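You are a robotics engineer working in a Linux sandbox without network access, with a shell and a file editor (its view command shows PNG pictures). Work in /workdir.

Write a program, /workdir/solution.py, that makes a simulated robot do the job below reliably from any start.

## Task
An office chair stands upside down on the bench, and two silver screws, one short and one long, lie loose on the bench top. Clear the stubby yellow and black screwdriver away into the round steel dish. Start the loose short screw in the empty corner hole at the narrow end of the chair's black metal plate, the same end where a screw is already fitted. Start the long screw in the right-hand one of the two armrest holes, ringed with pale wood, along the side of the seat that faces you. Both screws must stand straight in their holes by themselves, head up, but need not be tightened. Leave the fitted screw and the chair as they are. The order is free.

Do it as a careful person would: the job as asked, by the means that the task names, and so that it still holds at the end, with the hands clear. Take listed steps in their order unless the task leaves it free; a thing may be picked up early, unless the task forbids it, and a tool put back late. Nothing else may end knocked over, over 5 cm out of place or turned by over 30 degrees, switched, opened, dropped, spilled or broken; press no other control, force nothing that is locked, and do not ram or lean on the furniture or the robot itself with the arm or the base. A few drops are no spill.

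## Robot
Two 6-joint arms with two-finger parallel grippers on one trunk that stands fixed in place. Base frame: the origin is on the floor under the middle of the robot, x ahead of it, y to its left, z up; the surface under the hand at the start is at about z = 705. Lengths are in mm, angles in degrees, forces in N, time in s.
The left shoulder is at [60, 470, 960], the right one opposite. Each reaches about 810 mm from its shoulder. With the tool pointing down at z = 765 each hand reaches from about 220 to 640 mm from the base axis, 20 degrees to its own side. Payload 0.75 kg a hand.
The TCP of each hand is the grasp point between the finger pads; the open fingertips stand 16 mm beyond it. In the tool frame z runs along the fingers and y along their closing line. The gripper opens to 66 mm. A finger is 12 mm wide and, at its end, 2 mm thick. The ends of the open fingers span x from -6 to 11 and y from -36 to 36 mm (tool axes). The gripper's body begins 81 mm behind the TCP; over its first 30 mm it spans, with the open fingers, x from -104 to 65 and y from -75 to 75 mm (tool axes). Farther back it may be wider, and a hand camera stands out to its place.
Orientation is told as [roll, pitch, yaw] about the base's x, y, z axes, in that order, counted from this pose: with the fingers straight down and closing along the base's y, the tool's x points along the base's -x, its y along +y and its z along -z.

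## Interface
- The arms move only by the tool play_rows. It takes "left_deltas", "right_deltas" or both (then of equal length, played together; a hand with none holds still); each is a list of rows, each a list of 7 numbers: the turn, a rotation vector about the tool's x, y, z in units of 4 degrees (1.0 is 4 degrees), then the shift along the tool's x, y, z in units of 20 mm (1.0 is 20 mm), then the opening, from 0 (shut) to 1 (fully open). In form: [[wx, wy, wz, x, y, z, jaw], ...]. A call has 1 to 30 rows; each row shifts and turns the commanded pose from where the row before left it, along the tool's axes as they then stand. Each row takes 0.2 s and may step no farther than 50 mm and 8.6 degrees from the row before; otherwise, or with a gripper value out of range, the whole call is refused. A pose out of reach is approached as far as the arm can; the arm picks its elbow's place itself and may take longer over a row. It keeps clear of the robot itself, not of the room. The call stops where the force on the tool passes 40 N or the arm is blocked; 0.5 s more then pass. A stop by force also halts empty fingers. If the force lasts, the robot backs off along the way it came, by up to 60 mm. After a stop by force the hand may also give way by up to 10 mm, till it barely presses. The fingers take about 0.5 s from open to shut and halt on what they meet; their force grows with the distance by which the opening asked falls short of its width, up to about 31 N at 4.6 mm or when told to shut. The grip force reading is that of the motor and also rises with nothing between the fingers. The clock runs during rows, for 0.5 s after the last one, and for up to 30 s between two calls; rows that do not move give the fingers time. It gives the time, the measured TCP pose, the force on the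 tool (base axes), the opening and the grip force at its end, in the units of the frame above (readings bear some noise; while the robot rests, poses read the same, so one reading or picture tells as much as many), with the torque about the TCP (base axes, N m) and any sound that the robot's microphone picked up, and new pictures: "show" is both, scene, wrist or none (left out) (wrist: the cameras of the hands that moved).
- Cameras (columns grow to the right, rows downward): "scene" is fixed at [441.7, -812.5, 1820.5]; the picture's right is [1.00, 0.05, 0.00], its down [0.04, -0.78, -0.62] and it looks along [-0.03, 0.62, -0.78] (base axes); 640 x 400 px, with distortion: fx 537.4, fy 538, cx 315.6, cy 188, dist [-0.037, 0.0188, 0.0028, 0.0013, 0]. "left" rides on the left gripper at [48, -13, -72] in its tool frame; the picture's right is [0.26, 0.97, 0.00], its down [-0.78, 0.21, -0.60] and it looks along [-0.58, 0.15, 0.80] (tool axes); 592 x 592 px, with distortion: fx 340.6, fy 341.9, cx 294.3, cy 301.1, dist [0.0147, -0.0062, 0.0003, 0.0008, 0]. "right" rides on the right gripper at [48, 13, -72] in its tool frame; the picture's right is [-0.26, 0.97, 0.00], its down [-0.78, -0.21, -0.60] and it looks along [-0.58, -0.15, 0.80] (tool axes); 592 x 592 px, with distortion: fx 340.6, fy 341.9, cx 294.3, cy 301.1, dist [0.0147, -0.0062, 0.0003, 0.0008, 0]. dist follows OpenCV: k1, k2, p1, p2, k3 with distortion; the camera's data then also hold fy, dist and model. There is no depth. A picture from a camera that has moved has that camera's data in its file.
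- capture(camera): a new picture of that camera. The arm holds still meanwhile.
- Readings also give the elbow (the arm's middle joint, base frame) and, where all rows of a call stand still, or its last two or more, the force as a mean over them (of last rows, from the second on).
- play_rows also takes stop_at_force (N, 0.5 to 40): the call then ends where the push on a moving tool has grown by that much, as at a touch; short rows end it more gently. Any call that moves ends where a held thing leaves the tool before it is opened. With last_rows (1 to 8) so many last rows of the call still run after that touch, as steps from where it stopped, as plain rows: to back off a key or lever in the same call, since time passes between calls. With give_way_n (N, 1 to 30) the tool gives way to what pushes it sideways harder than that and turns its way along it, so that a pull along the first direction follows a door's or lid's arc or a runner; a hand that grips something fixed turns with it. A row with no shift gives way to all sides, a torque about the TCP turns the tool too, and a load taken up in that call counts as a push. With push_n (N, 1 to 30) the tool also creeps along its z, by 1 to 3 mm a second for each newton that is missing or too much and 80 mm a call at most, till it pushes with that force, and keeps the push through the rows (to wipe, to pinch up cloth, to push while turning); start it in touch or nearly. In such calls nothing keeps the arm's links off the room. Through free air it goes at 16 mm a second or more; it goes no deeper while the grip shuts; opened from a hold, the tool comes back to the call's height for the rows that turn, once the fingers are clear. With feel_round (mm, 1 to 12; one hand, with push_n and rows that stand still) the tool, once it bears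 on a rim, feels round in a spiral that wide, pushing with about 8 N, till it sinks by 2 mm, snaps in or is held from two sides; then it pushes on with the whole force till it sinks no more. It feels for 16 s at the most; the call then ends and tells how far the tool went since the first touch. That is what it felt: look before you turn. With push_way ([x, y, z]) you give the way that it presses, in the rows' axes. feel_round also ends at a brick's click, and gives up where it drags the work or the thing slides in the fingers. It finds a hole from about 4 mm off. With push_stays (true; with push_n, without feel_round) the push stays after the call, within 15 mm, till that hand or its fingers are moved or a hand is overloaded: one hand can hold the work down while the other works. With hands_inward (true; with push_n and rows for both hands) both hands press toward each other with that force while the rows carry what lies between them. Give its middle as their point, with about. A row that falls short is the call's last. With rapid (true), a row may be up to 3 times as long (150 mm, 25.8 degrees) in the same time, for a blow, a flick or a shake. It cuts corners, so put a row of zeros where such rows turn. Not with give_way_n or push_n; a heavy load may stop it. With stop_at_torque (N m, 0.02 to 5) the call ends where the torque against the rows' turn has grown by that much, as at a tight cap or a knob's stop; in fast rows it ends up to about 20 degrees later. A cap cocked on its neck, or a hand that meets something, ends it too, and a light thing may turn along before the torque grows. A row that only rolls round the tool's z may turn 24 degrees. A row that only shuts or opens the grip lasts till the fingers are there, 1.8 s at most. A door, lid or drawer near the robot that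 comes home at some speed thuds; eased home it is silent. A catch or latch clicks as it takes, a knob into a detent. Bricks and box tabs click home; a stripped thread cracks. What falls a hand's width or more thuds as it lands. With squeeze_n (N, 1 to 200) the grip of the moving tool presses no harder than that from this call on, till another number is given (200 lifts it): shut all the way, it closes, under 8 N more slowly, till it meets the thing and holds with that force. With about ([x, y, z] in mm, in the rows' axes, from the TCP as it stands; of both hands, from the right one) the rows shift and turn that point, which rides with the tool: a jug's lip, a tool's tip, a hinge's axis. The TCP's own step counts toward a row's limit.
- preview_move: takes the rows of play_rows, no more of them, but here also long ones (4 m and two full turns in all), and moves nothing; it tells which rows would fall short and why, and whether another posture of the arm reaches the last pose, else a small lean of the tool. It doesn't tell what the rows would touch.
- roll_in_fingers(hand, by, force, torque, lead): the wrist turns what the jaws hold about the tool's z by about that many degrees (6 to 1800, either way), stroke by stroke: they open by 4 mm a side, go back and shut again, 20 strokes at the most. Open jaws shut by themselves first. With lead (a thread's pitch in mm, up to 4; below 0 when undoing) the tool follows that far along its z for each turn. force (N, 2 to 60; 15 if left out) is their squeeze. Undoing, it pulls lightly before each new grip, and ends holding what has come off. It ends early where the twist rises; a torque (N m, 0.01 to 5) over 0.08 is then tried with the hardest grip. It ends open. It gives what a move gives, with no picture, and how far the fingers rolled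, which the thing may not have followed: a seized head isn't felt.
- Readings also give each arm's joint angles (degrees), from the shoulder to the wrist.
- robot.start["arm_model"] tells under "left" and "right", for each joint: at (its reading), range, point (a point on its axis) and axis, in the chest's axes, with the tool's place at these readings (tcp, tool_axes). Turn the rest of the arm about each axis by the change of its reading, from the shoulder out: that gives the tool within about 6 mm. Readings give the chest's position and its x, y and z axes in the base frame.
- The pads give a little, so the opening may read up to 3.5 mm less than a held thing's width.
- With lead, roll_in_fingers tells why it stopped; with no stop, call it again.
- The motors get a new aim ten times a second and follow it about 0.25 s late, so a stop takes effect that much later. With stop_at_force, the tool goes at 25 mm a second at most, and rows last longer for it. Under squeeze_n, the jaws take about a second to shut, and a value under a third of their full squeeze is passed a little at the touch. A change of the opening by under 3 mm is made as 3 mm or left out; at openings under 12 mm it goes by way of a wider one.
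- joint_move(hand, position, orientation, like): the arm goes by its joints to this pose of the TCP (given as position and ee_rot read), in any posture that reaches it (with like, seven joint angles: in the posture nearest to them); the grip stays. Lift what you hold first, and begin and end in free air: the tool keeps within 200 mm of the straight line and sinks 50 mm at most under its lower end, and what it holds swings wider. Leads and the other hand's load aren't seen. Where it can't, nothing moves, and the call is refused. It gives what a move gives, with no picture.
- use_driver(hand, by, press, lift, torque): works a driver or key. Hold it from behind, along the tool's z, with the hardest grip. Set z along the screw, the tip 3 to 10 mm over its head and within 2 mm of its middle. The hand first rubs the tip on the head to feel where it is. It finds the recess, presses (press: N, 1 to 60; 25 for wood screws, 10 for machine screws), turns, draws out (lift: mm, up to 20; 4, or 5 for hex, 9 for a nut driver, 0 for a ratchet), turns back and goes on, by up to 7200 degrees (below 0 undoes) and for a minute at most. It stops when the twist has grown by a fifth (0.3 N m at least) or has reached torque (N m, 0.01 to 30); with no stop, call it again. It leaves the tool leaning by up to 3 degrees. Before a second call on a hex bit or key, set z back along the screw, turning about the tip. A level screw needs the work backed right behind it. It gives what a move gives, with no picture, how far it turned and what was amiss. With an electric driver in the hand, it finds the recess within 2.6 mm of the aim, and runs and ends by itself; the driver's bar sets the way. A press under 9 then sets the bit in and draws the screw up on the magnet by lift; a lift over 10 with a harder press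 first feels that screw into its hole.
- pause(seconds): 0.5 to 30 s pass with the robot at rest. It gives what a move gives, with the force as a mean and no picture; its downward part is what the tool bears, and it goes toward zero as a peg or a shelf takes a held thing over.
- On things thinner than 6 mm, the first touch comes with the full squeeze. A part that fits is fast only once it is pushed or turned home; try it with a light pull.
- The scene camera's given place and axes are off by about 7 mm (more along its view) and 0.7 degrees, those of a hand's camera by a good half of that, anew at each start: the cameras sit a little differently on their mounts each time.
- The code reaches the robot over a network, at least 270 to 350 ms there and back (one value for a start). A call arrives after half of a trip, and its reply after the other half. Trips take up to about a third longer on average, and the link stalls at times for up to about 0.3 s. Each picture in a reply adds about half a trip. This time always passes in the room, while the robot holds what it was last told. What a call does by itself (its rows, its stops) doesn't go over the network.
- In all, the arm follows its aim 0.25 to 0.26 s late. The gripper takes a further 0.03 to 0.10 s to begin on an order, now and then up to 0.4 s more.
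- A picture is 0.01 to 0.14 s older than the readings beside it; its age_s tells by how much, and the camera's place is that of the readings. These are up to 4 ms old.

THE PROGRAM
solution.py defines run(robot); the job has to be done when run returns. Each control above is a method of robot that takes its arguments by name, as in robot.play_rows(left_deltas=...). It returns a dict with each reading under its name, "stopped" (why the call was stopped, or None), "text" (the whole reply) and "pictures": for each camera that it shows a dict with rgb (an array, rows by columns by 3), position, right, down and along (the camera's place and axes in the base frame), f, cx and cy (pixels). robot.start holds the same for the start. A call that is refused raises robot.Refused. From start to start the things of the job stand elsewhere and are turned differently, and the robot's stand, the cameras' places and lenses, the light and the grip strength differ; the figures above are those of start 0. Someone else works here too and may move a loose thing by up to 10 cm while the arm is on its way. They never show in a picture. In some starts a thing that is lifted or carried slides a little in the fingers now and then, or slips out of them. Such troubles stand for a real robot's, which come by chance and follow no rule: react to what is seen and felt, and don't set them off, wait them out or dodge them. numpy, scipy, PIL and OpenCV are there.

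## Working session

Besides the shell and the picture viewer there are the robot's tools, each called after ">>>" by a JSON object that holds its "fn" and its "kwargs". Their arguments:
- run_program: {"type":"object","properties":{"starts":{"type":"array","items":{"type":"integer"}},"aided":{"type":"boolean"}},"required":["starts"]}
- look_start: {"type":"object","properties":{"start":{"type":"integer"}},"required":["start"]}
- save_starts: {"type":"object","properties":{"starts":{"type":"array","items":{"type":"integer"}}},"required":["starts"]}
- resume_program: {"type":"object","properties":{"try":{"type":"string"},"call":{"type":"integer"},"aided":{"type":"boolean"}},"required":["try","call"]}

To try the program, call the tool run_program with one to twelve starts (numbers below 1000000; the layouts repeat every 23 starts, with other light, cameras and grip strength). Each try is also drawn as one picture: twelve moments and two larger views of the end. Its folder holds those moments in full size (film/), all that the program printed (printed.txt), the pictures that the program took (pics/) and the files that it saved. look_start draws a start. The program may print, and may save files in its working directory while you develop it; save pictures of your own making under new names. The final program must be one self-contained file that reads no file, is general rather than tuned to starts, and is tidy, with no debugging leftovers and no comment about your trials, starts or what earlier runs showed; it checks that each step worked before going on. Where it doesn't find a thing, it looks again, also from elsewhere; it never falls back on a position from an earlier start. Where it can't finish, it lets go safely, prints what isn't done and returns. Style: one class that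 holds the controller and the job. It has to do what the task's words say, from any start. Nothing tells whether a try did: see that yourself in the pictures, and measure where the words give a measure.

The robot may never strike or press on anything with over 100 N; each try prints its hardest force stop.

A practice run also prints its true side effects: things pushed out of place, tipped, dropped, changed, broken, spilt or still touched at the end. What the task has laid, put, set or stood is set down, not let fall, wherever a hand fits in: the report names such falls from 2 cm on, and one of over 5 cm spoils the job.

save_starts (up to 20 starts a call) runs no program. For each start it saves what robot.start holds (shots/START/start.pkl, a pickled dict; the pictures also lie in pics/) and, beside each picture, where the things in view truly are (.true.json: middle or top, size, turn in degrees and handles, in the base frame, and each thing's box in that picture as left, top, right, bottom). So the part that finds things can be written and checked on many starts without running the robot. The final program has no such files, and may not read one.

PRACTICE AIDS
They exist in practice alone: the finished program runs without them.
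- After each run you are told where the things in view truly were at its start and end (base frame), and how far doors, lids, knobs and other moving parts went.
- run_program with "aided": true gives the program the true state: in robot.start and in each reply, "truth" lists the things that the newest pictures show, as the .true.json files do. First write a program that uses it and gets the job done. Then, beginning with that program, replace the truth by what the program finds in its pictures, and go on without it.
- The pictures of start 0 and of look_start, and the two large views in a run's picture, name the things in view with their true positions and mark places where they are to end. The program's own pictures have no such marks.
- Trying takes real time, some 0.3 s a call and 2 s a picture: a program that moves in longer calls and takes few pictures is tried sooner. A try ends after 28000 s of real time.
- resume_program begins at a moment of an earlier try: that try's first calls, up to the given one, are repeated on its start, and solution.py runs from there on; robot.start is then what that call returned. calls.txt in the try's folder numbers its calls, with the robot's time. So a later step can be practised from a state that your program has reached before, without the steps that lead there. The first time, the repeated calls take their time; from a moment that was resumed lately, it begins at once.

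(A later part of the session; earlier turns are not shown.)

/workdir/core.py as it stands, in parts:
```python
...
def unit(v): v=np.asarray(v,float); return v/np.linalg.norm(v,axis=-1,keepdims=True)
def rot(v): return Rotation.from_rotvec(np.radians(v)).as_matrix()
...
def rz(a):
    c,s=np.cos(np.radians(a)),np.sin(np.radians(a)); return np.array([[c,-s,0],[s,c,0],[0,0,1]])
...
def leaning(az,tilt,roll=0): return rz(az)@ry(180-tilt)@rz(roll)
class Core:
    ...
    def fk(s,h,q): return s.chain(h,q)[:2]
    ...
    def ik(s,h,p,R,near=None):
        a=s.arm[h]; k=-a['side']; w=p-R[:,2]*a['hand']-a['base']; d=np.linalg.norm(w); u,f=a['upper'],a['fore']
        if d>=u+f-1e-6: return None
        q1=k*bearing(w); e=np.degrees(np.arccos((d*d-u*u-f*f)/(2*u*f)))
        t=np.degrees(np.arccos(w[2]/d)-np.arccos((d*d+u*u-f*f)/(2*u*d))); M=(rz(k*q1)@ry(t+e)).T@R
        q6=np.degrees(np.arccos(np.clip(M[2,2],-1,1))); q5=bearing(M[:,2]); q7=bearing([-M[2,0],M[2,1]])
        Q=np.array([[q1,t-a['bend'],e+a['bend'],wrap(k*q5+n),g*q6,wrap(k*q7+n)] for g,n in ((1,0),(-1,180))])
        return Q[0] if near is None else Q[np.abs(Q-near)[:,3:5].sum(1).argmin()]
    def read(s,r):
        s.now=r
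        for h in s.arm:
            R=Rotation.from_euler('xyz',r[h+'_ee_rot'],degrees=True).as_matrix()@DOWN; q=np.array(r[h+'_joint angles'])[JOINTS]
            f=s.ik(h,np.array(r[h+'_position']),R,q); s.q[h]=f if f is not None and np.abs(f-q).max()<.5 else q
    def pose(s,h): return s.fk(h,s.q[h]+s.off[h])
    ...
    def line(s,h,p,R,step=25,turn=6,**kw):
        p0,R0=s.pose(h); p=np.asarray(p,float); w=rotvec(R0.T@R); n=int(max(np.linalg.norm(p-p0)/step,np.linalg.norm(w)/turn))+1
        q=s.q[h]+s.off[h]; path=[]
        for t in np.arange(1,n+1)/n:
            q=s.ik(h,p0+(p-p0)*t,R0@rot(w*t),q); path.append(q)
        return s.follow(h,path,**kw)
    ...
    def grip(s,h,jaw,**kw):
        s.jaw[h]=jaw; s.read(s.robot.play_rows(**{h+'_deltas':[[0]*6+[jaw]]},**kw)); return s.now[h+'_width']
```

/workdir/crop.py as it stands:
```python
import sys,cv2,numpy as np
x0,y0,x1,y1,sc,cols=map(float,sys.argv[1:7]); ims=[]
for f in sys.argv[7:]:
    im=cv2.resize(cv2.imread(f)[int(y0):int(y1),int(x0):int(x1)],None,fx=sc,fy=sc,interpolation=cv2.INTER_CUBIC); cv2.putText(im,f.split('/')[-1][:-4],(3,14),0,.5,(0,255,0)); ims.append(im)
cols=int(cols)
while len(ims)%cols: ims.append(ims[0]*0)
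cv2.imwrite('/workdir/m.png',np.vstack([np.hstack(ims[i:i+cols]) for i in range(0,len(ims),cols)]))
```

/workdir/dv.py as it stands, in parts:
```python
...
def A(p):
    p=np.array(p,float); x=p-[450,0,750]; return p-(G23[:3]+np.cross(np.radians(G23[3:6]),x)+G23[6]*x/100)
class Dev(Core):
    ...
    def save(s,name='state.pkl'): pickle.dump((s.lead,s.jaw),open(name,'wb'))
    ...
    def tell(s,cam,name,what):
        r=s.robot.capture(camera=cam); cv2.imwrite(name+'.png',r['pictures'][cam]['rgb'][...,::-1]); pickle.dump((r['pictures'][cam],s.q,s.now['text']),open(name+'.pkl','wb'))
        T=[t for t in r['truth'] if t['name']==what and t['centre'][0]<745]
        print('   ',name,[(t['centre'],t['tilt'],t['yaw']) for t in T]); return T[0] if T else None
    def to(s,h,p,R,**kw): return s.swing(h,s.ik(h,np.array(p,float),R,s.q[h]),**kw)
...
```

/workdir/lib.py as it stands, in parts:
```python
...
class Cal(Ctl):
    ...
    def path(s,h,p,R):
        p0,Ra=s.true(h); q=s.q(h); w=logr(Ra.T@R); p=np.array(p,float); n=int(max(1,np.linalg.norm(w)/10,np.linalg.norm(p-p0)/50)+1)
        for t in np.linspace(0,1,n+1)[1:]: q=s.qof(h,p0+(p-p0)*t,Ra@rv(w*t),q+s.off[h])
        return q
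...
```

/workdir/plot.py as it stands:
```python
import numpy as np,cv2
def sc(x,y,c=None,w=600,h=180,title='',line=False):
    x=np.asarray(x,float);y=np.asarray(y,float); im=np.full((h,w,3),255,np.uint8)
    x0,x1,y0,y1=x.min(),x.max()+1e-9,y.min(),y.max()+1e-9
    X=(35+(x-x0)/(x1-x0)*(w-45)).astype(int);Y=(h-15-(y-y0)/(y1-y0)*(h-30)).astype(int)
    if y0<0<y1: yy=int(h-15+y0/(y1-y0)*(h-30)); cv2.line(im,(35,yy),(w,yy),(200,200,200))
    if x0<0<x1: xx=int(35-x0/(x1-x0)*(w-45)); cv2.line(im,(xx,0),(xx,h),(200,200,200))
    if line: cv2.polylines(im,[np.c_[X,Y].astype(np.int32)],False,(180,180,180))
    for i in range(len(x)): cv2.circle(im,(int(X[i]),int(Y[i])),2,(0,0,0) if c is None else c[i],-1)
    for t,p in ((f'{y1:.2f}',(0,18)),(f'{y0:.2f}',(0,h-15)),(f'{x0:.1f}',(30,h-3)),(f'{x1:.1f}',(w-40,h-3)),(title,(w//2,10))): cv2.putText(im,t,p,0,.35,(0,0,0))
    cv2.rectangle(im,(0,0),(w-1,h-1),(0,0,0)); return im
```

View /workdir/m.png

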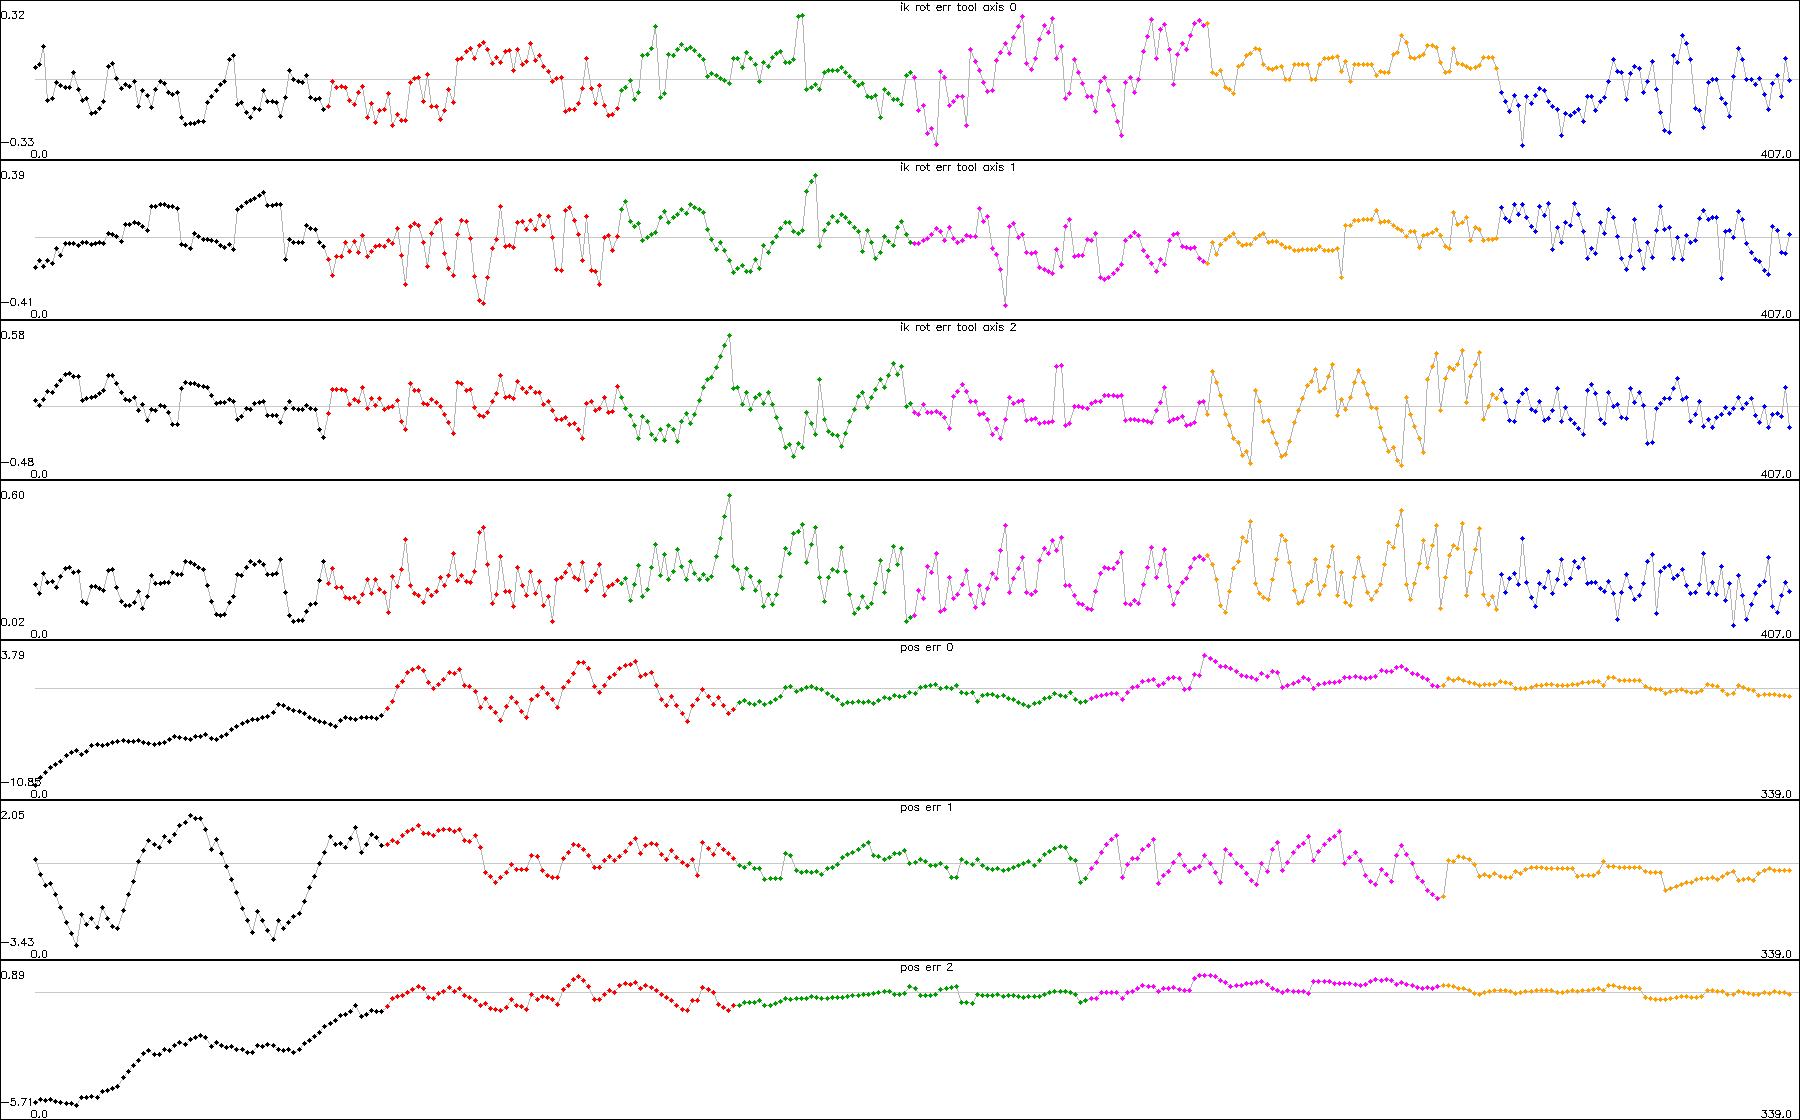

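```bash
cd /workdir; cat >> core.py <<'EOF'
    def shift(s,h,d,**kw):
        aim=s.q[h]+s.lead[h]; p,R=s.fk(h,aim); Rt=s.pose(h)[1]; v=Rt.T@d
        s.read(s.robot.play_rows(**{h+'_deltas':[[0,0,0,*map(float,v/20),s.jaw[h]]]+[[0]*6+[s.jaw[h]]]*kw.pop('hold',0)},**kw))
        if 'out of reach' in s.now['text']: print('SHORT')
        if s.now['stopped']: print('STOP',s.now['stopped']); s.lead[h]=np.zeros(6); return False
        s.lead[h]=s.ik(h,p+R@v,R,aim)-s.q[h]; return True
EOF
cat > solution.py <<'EOF'
import sys; sys.path.insert(0,'/workdir')
from dv import *
def run(robot):
    c=Dev(robot); h='left'; rng=np.random.default_rng(0); g=np.array([25,0,30.]); log=[]
    c.to(h,[350,200,900],leaning(-45,10),jaw=.2)
    for name,x,az in (('AH-25',[510,-65],-25),('AH-50',[510,-65],-50),('PH-10',[641,80],-10),('near',[460,60],-20)):
        R=leaning(az,50); c.to(h,np.r_[x,880]-R@g,R); u=unit(np.r_[x,0]-[60,470,0]); B=np.array([u,np.cross(UP,u),UP])
        for gain in (.7,1.,1.4):
          for rep in range(3):
            t=np.r_[x,830.]; c.line(h,t+[0,0,35]-R@g,R); c.line(h,t-R@g,R,step=10); E=[]
            for i in range(16):
                p,Rn=c.pose(h); e=t-(p+Rn@g); E.append(B@e)
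                if i==8: t[:2]+=unit(rng.normal(size=2))*2; e=t-(p+Rn@g)
                c.shift(h,np.r_[gain*e[:2],-.8]); t[2]-=.8
            log.append((name,gain,np.array(E)))
    pickle.dump(log,open('st.pkl','wb'))
EOF
cat > dev/int.py <<'EOF'
import sys,pickle; sys.path.insert(0,'/workdir')
import numpy as np,cv2
from plot import sc
L=pickle.load(open(sys.argv[1],'rb')); E=np.vstack([l[2] for l in L]); C=[{.7:(255,0,0),1.:(0,150,0),1.4:(0,0,255)}[l[1]] for l in L for _ in l[2]]
cv2.imwrite('m.png',np.vstack([sc(range(len(E)),E[:,k],C,1900,300,line=True) for k in range(3)]))
np.set_printoptions(precision=1,linewidth=200)
for g in (.7,1,1.4): print(g,np.sqrt(np.mean([l[2]**2 for l in L if l[1]==g],0)).T)
EOF
```

```text
(no output)
```

>>> {"fn": "run_program", "kwargs": {"starts": [23]}}

```text
start 23: the program ran to its end; ended at 709 s after 653 calls; force stops 0; side effects: none; picture: runs/020_start23/film.png
truly, at the start (base frame, mm): stubby screwdriver middle [515.0, -56.0, 801.0], turned -17.0 degrees; screw dish middle [298.0, -227.0, 718.0], turned 56.0 degrees; short screw middle [364.0, 169.0, 710.0], turned 0.0 degrees; near left plate hole top [641.0, 80.0, 780.0], turned -102.0 degrees; long screw middle [335.0, 86.0, 710.0], turned -90.0 degrees; near right armrest hole top [510.0, -65.0, 780.0], turned -102.0 degrees; castor middle [399.0, -2.0, 1167.0], turned -102.0 degrees; castor socket middle [567.0, -296.0, 1135.0], turned to 0.0 degrees (shut 0.0, open 360.0); gas lift middle [700.0, -27.0, 1061.0], slid to -0.0 (shut -100.0, open 0.0); five-star base middle [700.0, -27.0, 1120.0], turned to -0.0 degrees (shut 0.0, open 360.0); tilt housing middle [700.0, -34.0, 840.0], turned to -0.0 degrees (shut 0.0, open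 12.0); red screwdriver middle [694.0, 143.0, 800.0], turned 174.0 degrees; tilt mechanism middle [700.0, -21.0, 803.0], turned -90.0 degrees; tension knob middle [700.0, -101.0, 852.0], turned to 360.0 degrees (shut 0.0, open 1440.0)
truly, at the end (base frame, mm): stubby screwdriver middle [515.0, -56.0, 801.0], turned -17.0 degrees; screw dish middle [298.0, -227.0, 718.0], turned 56.0 degrees; short screw middle [364.0, 169.0, 710.0], turned 0.0 degrees; near left plate hole top [641.0, 80.0, 780.0], turned -102.0 degrees; long screw middle [335.0, 86.0, 710.0], turned -90.0 degrees; near right armrest hole top [510.0, -65.0, 780.0], turned -102.0 degrees; castor middle [399.0, -2.0, 1167.0], turned -102.0 degrees; tilt housing middle [700.0, -34.0, 840.0], turned to -0.0 degrees (shut 0.0, open 12.0); tilt mechanism middle [700.0, -21.0, 803.0], turned -90.0 degrees; chair seat middle [718.0, -13.0, 745.0], turned -102.0 degrees; castor socket middle [567.0, -296.0, 1135.0], turned to 0.0 degrees (shut 0.0, open 360.0); tension knob middle [700.0, -101.0, 852.0], turned to 360.0 degrees (shut 0.0, open 1440.0); red screwdriver middle [694.0, 143.0, 800.0], turned 174.0 degrees; short screw middle [759.0, 80.0, 779.0], turned -82.0 degrees; gas lift middle [700.0, -27.0, 1061.0], slid to -0.0 (shut -100.0, open 0.0); height lever middle [797.0, -2.0, 845.0], turned to -0.0 degrees (shut 0.0, open 12.0)
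truly, parts that move: castor socket turns from 0 (shut) to 360 (open) degrees: 0 at the start, 0 to 0 on the way, 0 at the end; gas lift slides from -100 (shut) to 0 (open) mm: -0 at the start, -0 to -0 on the way, -0 at the end; five-star base turns from 0 (shut) to 360 (open) degrees: -0 at the start, -0 to -0 on the way, -0 at the end; tilt housing turns from 0 (shut) to 12 (open) degrees: -0 at the start, -0 to -0 on the way, -0 at the end; tension knob turns from 0 (shut) to 1440 (open) degrees: 360 at the start, 360 to 360 on the way, 360 at the end; height lever turns from 0 (shut) to 12 (open) degrees: -0 at the start, -0 to -0 on the way, -0 at the end
```

```bash
cd /workdir; python3 dev/int.py runs/020_start23/st.pkl
```

```text
0.7 [[1.1 1.6 1.3 0.9 0.8 0.8 1.1 1.  0.6 1.6 1.3 0.8 0.5 0.4 0.4 0.5]
 [1.1 1.1 1.3 1.1 0.8 0.7 0.5 0.6 0.8 1.2 0.7 0.6 0.7 0.7 0.6 0.5]
 [2.3 4.6 5.3 5.8 5.8 5.4 5.4 5.2 5.7 6.3 7.  6.9 7.  6.6 6.5 6.2]]
1 [[1.2 1.8 0.8 1.  0.8 1.  0.9 0.9 0.6 1.4 1.  0.5 0.6 0.8 0.9 1. ]
 [1.1 1.2 1.1 0.6 0.7 0.6 0.7 0.7 0.7 1.2 0.8 0.8 0.6 0.6 0.7 0.6]
 [2.1 4.6 5.1 5.9 6.6 6.4 5.9 5.7 6.3 6.8 7.1 6.9 6.5 6.1 5.9 5.8]]
1.4 [[1.1 1.3 1.3 1.2 1.2 1.  1.  1.  1.  1.  0.6 0.8 0.7 0.8 0.9 1. ]
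 [1.1 1.2 0.9 0.5 0.8 0.8 0.7 0.8 0.7 1.6 1.2 1.  1.  0.9 0.9 0.7]
 [1.8 4.2 5.  5.4 5.9 6.7 6.4 6.1 6.9 7.9 6.8 6.3 5.7 5.7 6.2 6.8]]
```

View /workdir/m.png

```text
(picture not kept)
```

```bash
cd /workdir; python3 crop.py 280 110 380 210 4 4 runs/018_start23/p{13,10,8,6,4.5,3,1.5,0}.png
```

```text
(no output)
```

View /workdir/m.png

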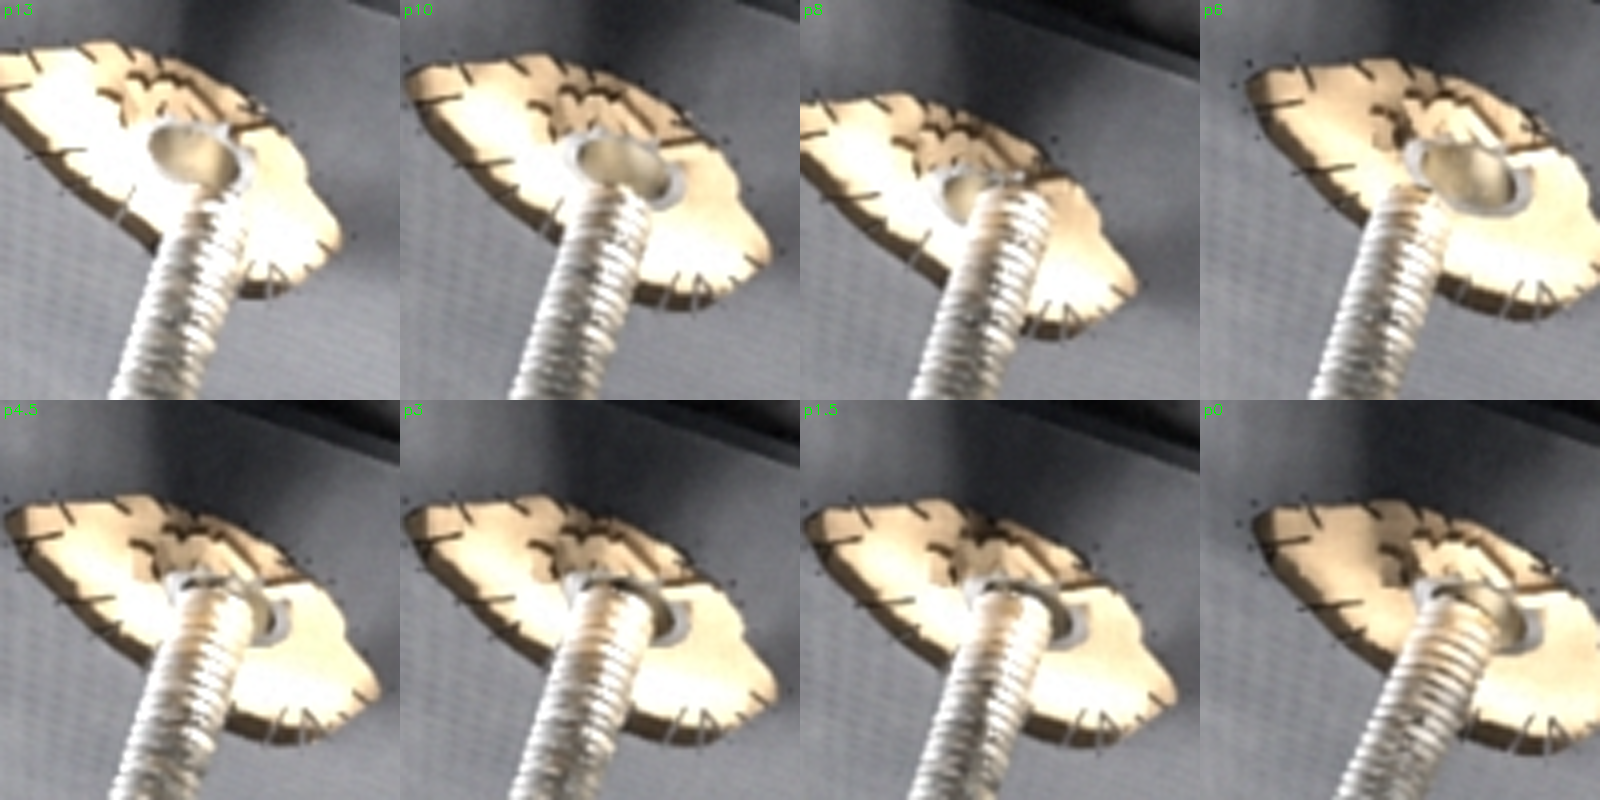

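```bash
cd /workdir; cat > solution.py <<'EOF'
import sys; sys.path.insert(0,'/workdir')
from dv import *
def run(robot):
    c=Dev(robot,'/workdir/runs/016_start23/state.pkl'); h='left'; N='long screw'
    a,tip=pickle.load(open('/workdir/runs/017_start23/tip.pkl','rb')); cen=tip-17*a; a=unit(a+[0,.05,0]); tip=cen+17*a
    def RR(az):
        R=leaning(az,50); d=R@a; return rot(np.degrees(np.cross(d,-UP)))@R
    R=RR(-20); hole=A([510,-65,785])+[-.86,.6,0]; c.line(h,hole+[0,0,45]-R@tip,R); c.line(h,hole+[0,0,14]-R@tip,R,step=10)
    for i in range(40):
        p,Rn=c.pose(h); e=p+Rn@tip-hole; print(i,e,'lead',(c.lead[h]*10).round(),c.now['left_ft_force'])
        if e[2]<3: c.tell(h,f'p{i}',N)
        if e[2]<-4: break
        c.shift(h,np.r_[-.7*e[:2]*(e[2]>-2),-1 if e[2]>1 or e[2]<-1.5 else -.2])
    else: return
    c.save(); hole[:2]=(p+Rn@tip)[:2]
    for az in range(-30,-81,-10):
        R=RR(az); c.line(h,hole+[0,0,-6]-R@tip,R,turn=3); c.rep(h,tip,hole,R); c.tell(h,f't{az}',N)
    c.grip(h,.4); c.robot.pause(seconds=2); c.tell(h,'r',N); c.save('state2.pkl')
EOF
```

```text
(no output)
```

>>> {"fn": "resume_program", "kwargs": {"try": "016_start23", "call": 61, "aided": true}}

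```text
start 23: the program ran to its end; ended at 146 s after 58 calls; force stops 0; side effects: none; picture: runs/021_start23/film.png
truly, at the start (base frame, mm): stubby screwdriver middle [515.0, -56.0, 801.0], turned -17.0 degrees; screw dish middle [298.0, -227.0, 718.0], turned 56.0 degrees; short screw middle [364.0, 169.0, 710.0], turned 0.0 degrees; near left plate hole top [641.0, 80.0, 780.0], turned -102.0 degrees; long screw middle [335.0, 86.0, 710.0], turned -90.0 degrees; near right armrest hole top [510.0, -65.0, 780.0], turned -102.0 degrees; castor middle [399.0, -2.0, 1167.0], turned -102.0 degrees; castor socket middle [567.0, -296.0, 1135.0], turned to 0.0 degrees (shut 0.0, open 360.0); gas lift middle [700.0, -27.0, 1061.0], slid to -0.0 (shut -100.0, open 0.0); five-star base middle [700.0, -27.0, 1120.0], turned to -0.0 degrees (shut 0.0, open 360.0); tilt housing middle [700.0, -34.0, 840.0], turned to -0.0 degrees (shut 0.0, open 12.0); red screwdriver middle [694.0, 143.0, 800.0], turned 174.0 degrees; tilt mechanism middle [700.0, -21.0, 803.0], turned -90.0 degrees; tension knob middle [700.0, -101.0, 852.0], turned to 360.0 degrees (shut 0.0, open 1440.0)
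truly, at the end (base frame, mm): stubby screwdriver middle [298.0, -224.0, 726.0], turned 64.0 degrees; screw dish middle [298.0, -227.0, 718.0], turned 56.0 degrees; short screw middle [364.0, 169.0, 710.0], turned 0.0 degrees; near left plate hole top [641.0, 80.0, 780.0], turned -102.0 degrees; long screw middle [510.0, -61.0, 796.0], turned 96.0 degrees; near right armrest hole top [510.0, -65.0, 780.0], turned -102.0 degrees; tilt housing middle [700.0, -34.0, 840.0], turned to -0.0 degrees (shut 0.0, open 12.0); tilt mechanism middle [700.0, -21.0, 803.0], turned -90.0 degrees; tension knob middle [700.0, -101.0, 852.0], turned to 360.0 degrees (shut 0.0, open 1440.0); chair seat middle [718.0, -13.0, 745.0], turned -102.0 degrees; height lever middle [797.0, -2.0, 845.0], turned to -0.0 degrees (shut 0.0, open 12.0); gas lift middle [700.0, -27.0, 1061.0], slid to -0.0 (shut -100.0, open 0.0); red screwdriver middle [694.0, 143.0, 800.0], turned 174.0 degrees; five-star base middle [700.0, -27.0, 1120.0], turned to -0.0 degrees (shut 0.0, open 360.0); castor middle [399.0, -2.0, 1167.0], turned -102.0 degrees; castor socket middle [567.0, -296.0, 1135.0], turned to 0.0 degrees (shut 0.0, open 360.0)
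truly, parts that move: castor socket turns from 0 (shut) to 360 (open) degrees: 0 at the start, 0 to 0 on the way, 0 at the end; gas lift slides from -100 (shut) to 0 (open) mm: -0 at the start, -0 to -0 on the way, -0 at the end; five-star base turns from 0 (shut) to 360 (open) degrees: -0 at the start, -0 to -0 on the way, -0 at the end; tilt housing turns from 0 (shut) to 12 (open) degrees: -0 at the start, -0 to -0 on the way, -0 at the end; tension knob turns from 0 (shut) to 1440 (open) degrees: 360 at the start, 360 to 360 on the way, 360 at the end; height lever turns from 0 (shut) to 12 (open) degrees: -0 at the start, -0 to -0 on the way, -0 at the end
.0, 803.0], 2, 155.0)]
9 [0.6 0.3 1.1] lead [ 1.  6. -6.  2.  1. -2.] [-9.6, 15.3, 5.9]
    p9 [([511.0, -63.0, 803.0], 2, 155.0)]
10 [0.7 0.2 1.1] lead [ 1.  6. -4.  0. -0. -1.] [-6.1, 10.4, 4.2]
    p10 [([511.0, -64.0, 803.0], 2, 155.0)]
11 [ 0.7  0.1 -0.1] lead [ 1.  5. -2. -1. -2.  1.] [-7.4, 11.2, 6.1]
    p11 [([511.0, -64.0, 802.0], 2, 155.0)]
12 [ 0.7 -0.1 -0.1] lead [ 2.  5. -1. -3. -1.  4.] [-6.3, 9.9, 5.6]
    p12 [([511.0, -64.0, 802.0], 2, 155.0)]
13 [ 0.8 -0.1 -0.1] lead [ 2.  4.  0. -1. -1.  1.] [-3.1, 5.7, 4.2]
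    p13 [([511.0, -64.0, 802.0], 2, 155.0)]
14 [ 0.9 -0.2 -0.1] lead [ 2.  3.  3. -3. -2.  5.] [-2.8, 7.0, 5.0]
    p14 [([511.0, -64.0, 802.0], 2, 155.0)]
15 [ 0.2 -0.9  0.1] lead [ 2.  3.  4. -5. -1.  5.] [-0.8, 3.4, 4.5]
    p15 [([510.0, -64.0, 802.0], 2, 155.0)]
16 [-0.2 -0.1 -1.4] lead [ 2.  1.  5. -3. -3.  2.] [4.6, -4.5, 3.0]
    p16 [([510.0, -64.0, 800.0], 2, 155.0)]
17 [-0.4 -0.1 -1.9] lead [ 1.  1.  3.  1. -2. -0.] [5.5, -7.5, 2.0]
    p17 [([510.0, -64.0, 800.0], 2, 155.0)]
18 [-0.6 -0.  -2.2] lead [ 1.  3.  2.  1. -2. -2.] [4.0, -6.3, 2.9]
    p18 [([510.0, -64.0, 800.0], 2, 155.0)]
19 [-0.6 -0.2 -2.5] lead [ 1.  3.  2.  0. -2. -1.] [3.0, -4.7, 3.5]
    p19 [([510.0, -64.0, 799.0], 2, 155.0)]
20 [-0.8 -0.4 -3.1] lead [ 1.  4.  1.  2. -2. -1.] [3.6, -6.1, 4.0]
    p20 [([510.0, -64.0, 799.0], 2, 154.0)]
21 [-0.7 -0.2 -3.6] lead [ 1.  5. -0.  2. -0. -1.] [1.6, -4.1, 4.4]
    p21 [([510.0, -64.0, 798.0], 2, 154.0)]
22 [-0.7 -0.2 -4. ] lead [ 1.  5.  1.  0. -2.  1.] [-5.8, 8.7, 5.0]
    p22 [([510.0, -64.0, 798.0], 2, 154.0)]
23 [-0.7 -0.3 -4.2] lead [ 1.  6. -0. -0. -1.  0.] [2.2, -2.3, 3.9]
    p23 [([510.0, -64.0, 798.0], 2, 154.0)]
l  129.8 err [ 0.1  0.1 -6.1] [-0.1  0.   0. ] w 11.5 q [ 53  55  64 -52  19  71]
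    t-30 [([510.0, -64.0, 797.0], 3, 144.0)]
l  132.0 err [ 0.3  1.3 -5.5] [ 0.  -0.1  0.3] w 11.5 q [ 50  54  66 -18  11  30]
    t-40 [([509.0, -64.0, 797.0], 4, 134.0)]
l  134.2 err [ 0.7  0.  -5.3] [ 0.1 -0.  -0.4] w 11.3 q [ 47  54  65  42  15 -37]
    t-50 [([510.0, -65.0, 797.0], 4, 115.0)]
l  136.5 err [ 0.9 -0.4 -5.3] [-0.3  0.1  0.3] w 11.3 q [ 44  56  61  56  24 -58]
    t-60 [([510.0, -65.0, 797.0], 4, 105.0)]
l  138.7 err [ 0.3  0.2 -5.2] [ 0.2 -0.2 -0. ] w 11.3 q [ 42  59  55  57  36 -65]
    t-70 [([509.0, -64.0, 797.0], 4, 95.0)]
l  140.9 err [ 0.9  0.3 -4.8] [-0.1 -0.1  0.1] w 11.3 q [ 39  64  44  55  48 -68]
    t-80 [([509.0, -64.0, 797.0], 5, 85.0)]
    r [([510.0, -61.0, 796.0], 15, 96.0)]
```

```bash
cd /workdir; tail -2 runs/021_start23/calls.txt; cat > solution.py <<'EOF'
import sys; sys.path.insert(0,'/workdir')
from dv import *
def run(robot):
    c=Dev(robot,'/workdir/runs/021_start23/state2.pkl'); h='left'; N='long screw'
    p,R=c.pose(h); c.line(h,p-R[:,2]*40+[0,0,20],R,step=10); c.to(h,[400,200,900],leaning(-45,20))
    h='right'; R=leaning(42,6)@rz(0); g=np.array([0,0,9.]); head=A([510,-64.5,812])
    c.to(h,[400,-170,880],leaning(42,6),jaw=.5); c.to(h,head-R@g+[0,0,30],R); c.line(h,head-R@g+[0,0,10],R,step=8)
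    for i in range(14):
        p,Rn=c.pose(h); e=p+Rn@g-head
        if e[2]<1 and np.hypot(*e[:2])<1.5: break
        c.shift(h,np.r_[-.7*e[:2],-np.clip(e[2]*.4,-1,1.5)])
    print(e,c.q[h]); c.tell(h,'a',N); c.grip(h,0); c.grip(h,0); print(c.now['right_width']); c.tell(h,'b',N); c.save()
    for k in range(4):
        r=robot.roll_in_fingers(hand=h,by=180,lead=1); c.read(r)
        print([l for l in r['text'].split('\n') if not l.startswith(('right_','left_','chest','clock'))]); c.rep(h,g,head,R); c.tell(h,f'c{k}',N)
EOF
```

```text
118 145.3 s pause
119 145.6 s capture
```

>>> {"fn": "resume_program", "kwargs": {"try": "021_start23", "call": 119, "aided": true}}

```text
start 23: the program ran to its end; ended at 183 s after 21 calls; force stops 1, the hardest at 40 N; side effects: none; picture: runs/022_start23/film.png
truly, at the start (base frame, mm): stubby screwdriver middle [515.0, -56.0, 801.0], turned -17.0 degrees; screw dish middle [298.0, -227.0, 718.0], turned 56.0 degrees; short screw middle [364.0, 169.0, 710.0], turned 0.0 degrees; near left plate hole top [641.0, 80.0, 780.0], turned -102.0 degrees; long screw middle [335.0, 86.0, 710.0], turned -90.0 degrees; near right armrest hole top [510.0, -65.0, 780.0], turned -102.0 degrees; castor middle [399.0, -2.0, 1167.0], turned -102.0 degrees; castor socket middle [567.0, -296.0, 1135.0], turned to 0.0 degrees (shut 0.0, open 360.0); gas lift middle [700.0, -27.0, 1061.0], slid to -0.0 (shut -100.0, open 0.0); five-star base middle [700.0, -27.0, 1120.0], turned to -0.0 degrees (shut 0.0, open 360.0); tilt housing middle [700.0, -34.0, 840.0], turned to -0.0 degrees (shut 0.0, open 12.0); red screwdriver middle [694.0, 143.0, 800.0], turned 174.0 degrees; tilt mechanism middle [700.0, -21.0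, 803.0], turned -90.0 degrees; tension knob middle [700.0, -101.0, 852.0], turned to 360.0 degrees (shut 0.0, open 1440.0)
truly, at the end (base frame, mm): stubby screwdriver middle [298.0, -224.0, 726.0], turned 64.0 degrees; screw dish middle [298.0, -227.0, 718.0], turned 56.0 degrees; near left plate hole top [641.0, 80.0, 780.0], turned -102.0 degrees; long screw middle [510.0, -68.0, 797.0], turned -12.0 degrees; near right armrest hole top [510.0, -65.0, 780.0], turned -102.0 degrees; tilt housing middle [700.0, -34.0, 840.0], turned to -0.0 degrees (shut 0.0, open 12.0); tilt mechanism middle [700.0, -21.0, 803.0], turned -90.0 degrees; tension knob middle [700.0, -101.0, 852.0], turned to 360.0 degrees (shut 0.0, open 1440.0); chair seat middle [718.0, -13.0, 745.0], turned -102.0 degrees; height lever middle [797.0, -2.0, 845.0], turned to -0.0 degrees (shut 0.0, open 12.0); gas lift middle [700.0, -27.0, 1061.0], slid to -0.0 (shut -100.0, open 0.0); red screwdriver middle [694.0, 143.0, 800.0], turned 174.0 degrees; castor middle [399.0, -2.0, 1167.0], turned -102.0 degrees; five-star base middle [700.0, -27.0, 1120.0], turned to -0.0 degrees (shut 0.0, open 360.0); castor socket middle [567.0, -296.0, 1135.0], turned to 0.0 degrees (shut 0.0, open 360.0)
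truly, parts that move: castor socket turns from 0 (shut) to 360 (open) degrees: 0 at the start, 0 to 0 on the way, 0 at the end; gas lift slides from -100 (shut) to 0 (open) mm: -0 at the start, -0 to -0 on the way, -0 at the end; five-star base turns from 0 (shut) to 360 (open) degrees: -0 at the start, -0 to -0 on the way, -0 at the end; tilt housing turns from 0 (shut) to 12 (open) degrees: -0 at the start, -0 to -0 on the way, -0 at the end; tension knob turns from 0 (shut) to 1440 (open) degrees: 360 at the start, 360 to 360 on the way, 360 at the end; height lever turns from 0 (shut) to 12 (open) degrees: -0 at the start, -0 to -0 on the way, -0 at the end
[-0.4  0.   0.9] [42.4 59.9 37.6 -0.6 76.8 -0.7]
    a [([510.0, -62.0, 796.0], 13, 89.0)]
11.1
    b [([511.0, -63.0, 797.0], 11, 86.0)]
['stops so far: 1, the hardest at 40 N', 'stopped: the force on the tool passed its limit at 40 N (the readings are from after the stop); the commanded pose is now the measured one', 'fingers rolled: 101.0', 'strokes: 2']
r  174.0 err [1.  3.6 0.6] [  12.7   10.5 -142.4] w 1.1 q [ 43  59  40  -1  74 143]
    c0 [([510.0, -67.0, 797.0], 8, -12.0)]
['stops so far: 1, the hardest at 40 N', 'fingers rolled: 0.0', 'strokes: 0', 'stopped: the jaws are shut, and hold nothing']
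r  176.7 err [1.7 3.3 1.1] [  12.8   10.3 -142.2] w 0.0 q [ 43  59  40  -1  74 143]
    c1 [([510.0, -68.0, 797.0], 10, -12.0)]
['stops so far: 1, the hardest at 40 N', 'fingers rolled: 0.0', 'strokes: 0', 'stopped: the jaws are shut, and hold nothing']
r  179.4 err [1.9 3.2 1.3] [  12.8   10.3 -142.3] w 0.0 q [ 43  59  40  -1  74 143]
    c2 [([510.0, -68.0, 797.0], 10, -12.0)]
['stops so far: 1, the hardest at 40 N', 'fingers rolled: 0.0', 'strokes: 0', 'stopped: the jaws are shut, and hold nothing']
r  182.2 err [2.  3.1 1.4] [  12.8   10.3 -142.3] w 0.0 q [ 43  59  40  -1  74 143]
    c3 [([510.0, -68.0, 797.0], 10, -12.0)]
```

```bash
cd /workdir; python3 crop.py 150 120 450 420 1.6 4 runs/022_start23/{a,b,c0,c3}.png; cat runs/022_start23/calls.txt | tail -14
```

```text
127 163.4 s play_rows
128 164.4 s play_rows
129 164.7 s capture
130 166.1 s play_rows
131 167.0 s play_rows
132 167.3 s capture
133 174.0 s roll_in_fingers
134 174.2 s capture
135 176.7 s roll_in_fingers
136 177.0 s capture
137 179.4 s roll_in_fingers
138 179.7 s capture
139 182.2 s roll_in_fingers
140 182.4 s capture
```

View /workdir/m.png

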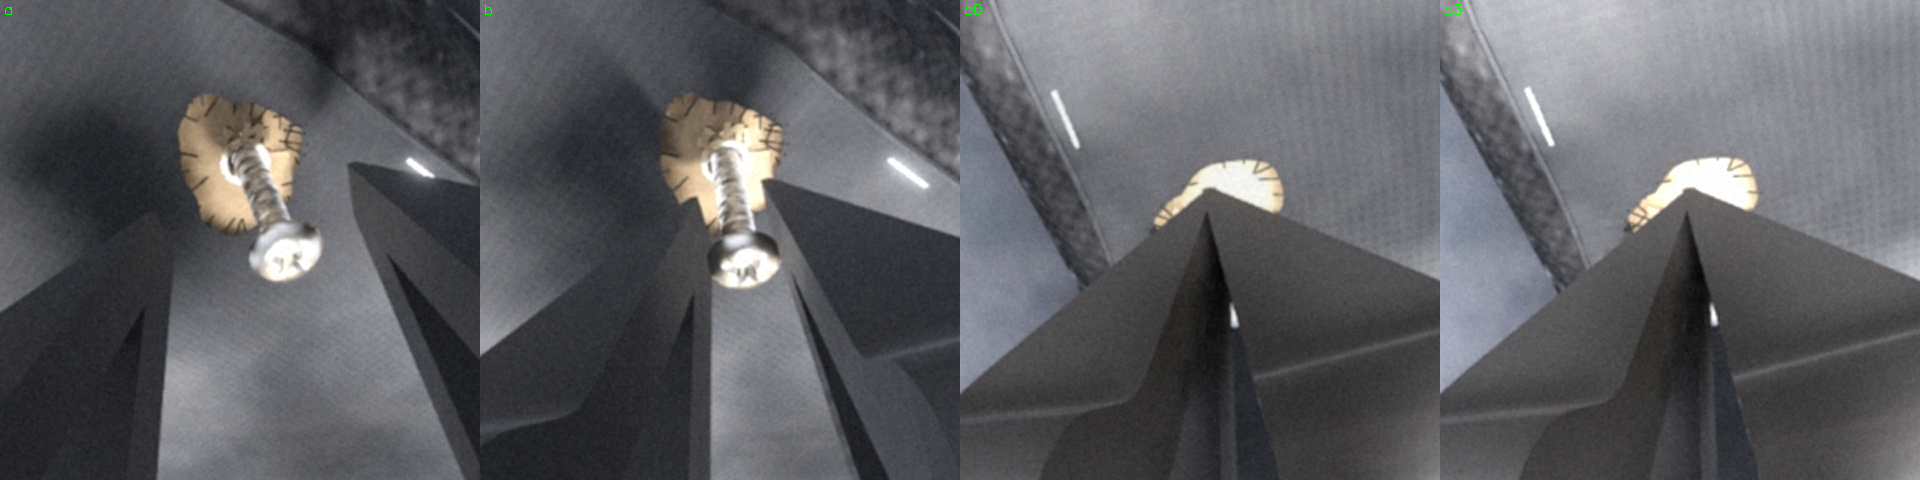

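```bash
cd /workdir; cat > solution.py <<'EOF'
import sys; sys.path.insert(0,'/workdir')
from dv import *
def run(robot):
    c=Dev(robot,'/workdir/runs/022_start23/state.pkl'); h='right'; N='long screw'; c.jaw[h]=.5
    g=np.array([0,0,8.]); head=A([510,-65,812])
    def roll(a):
        n=int(abs(a)/15)+1; c.read(robot.play_rows(right_deltas=[[0,0,a/n/4,0,0,0,c.jaw[h]]]*n+[[0]*6+[c.jaw[h]]]))
        if c.now['stopped']: print(c.now['stopped'])
    def servo(n,dz=0):
        for i in range(n):
            p,Rn=c.pose(h); e=p+Rn@g-head
            if np.hypot(*e[:2])<.6: break
            c.shift(h,np.r_[-.7*e[:2],dz])
        return e
    roll(-138); print(servo(6)); c.tell(h,'a',N); c.grip(h,0); c.grip(h,0); print(c.now['right_width']); c.tell(h,'b',N)
    for k in range(10):
        roll(30); c.shift(h,np.array([0,0,-.4])); print(servo(2),c.now['right_width'],c.now['right_torque'],c.now['right_ft_force']); c.tell(h,f'c{k}',N)
    c.grip(h,.4); robot.pause(seconds=3); c.tell(h,'d',N); c.save()
EOF
```

```text
(no output)
```

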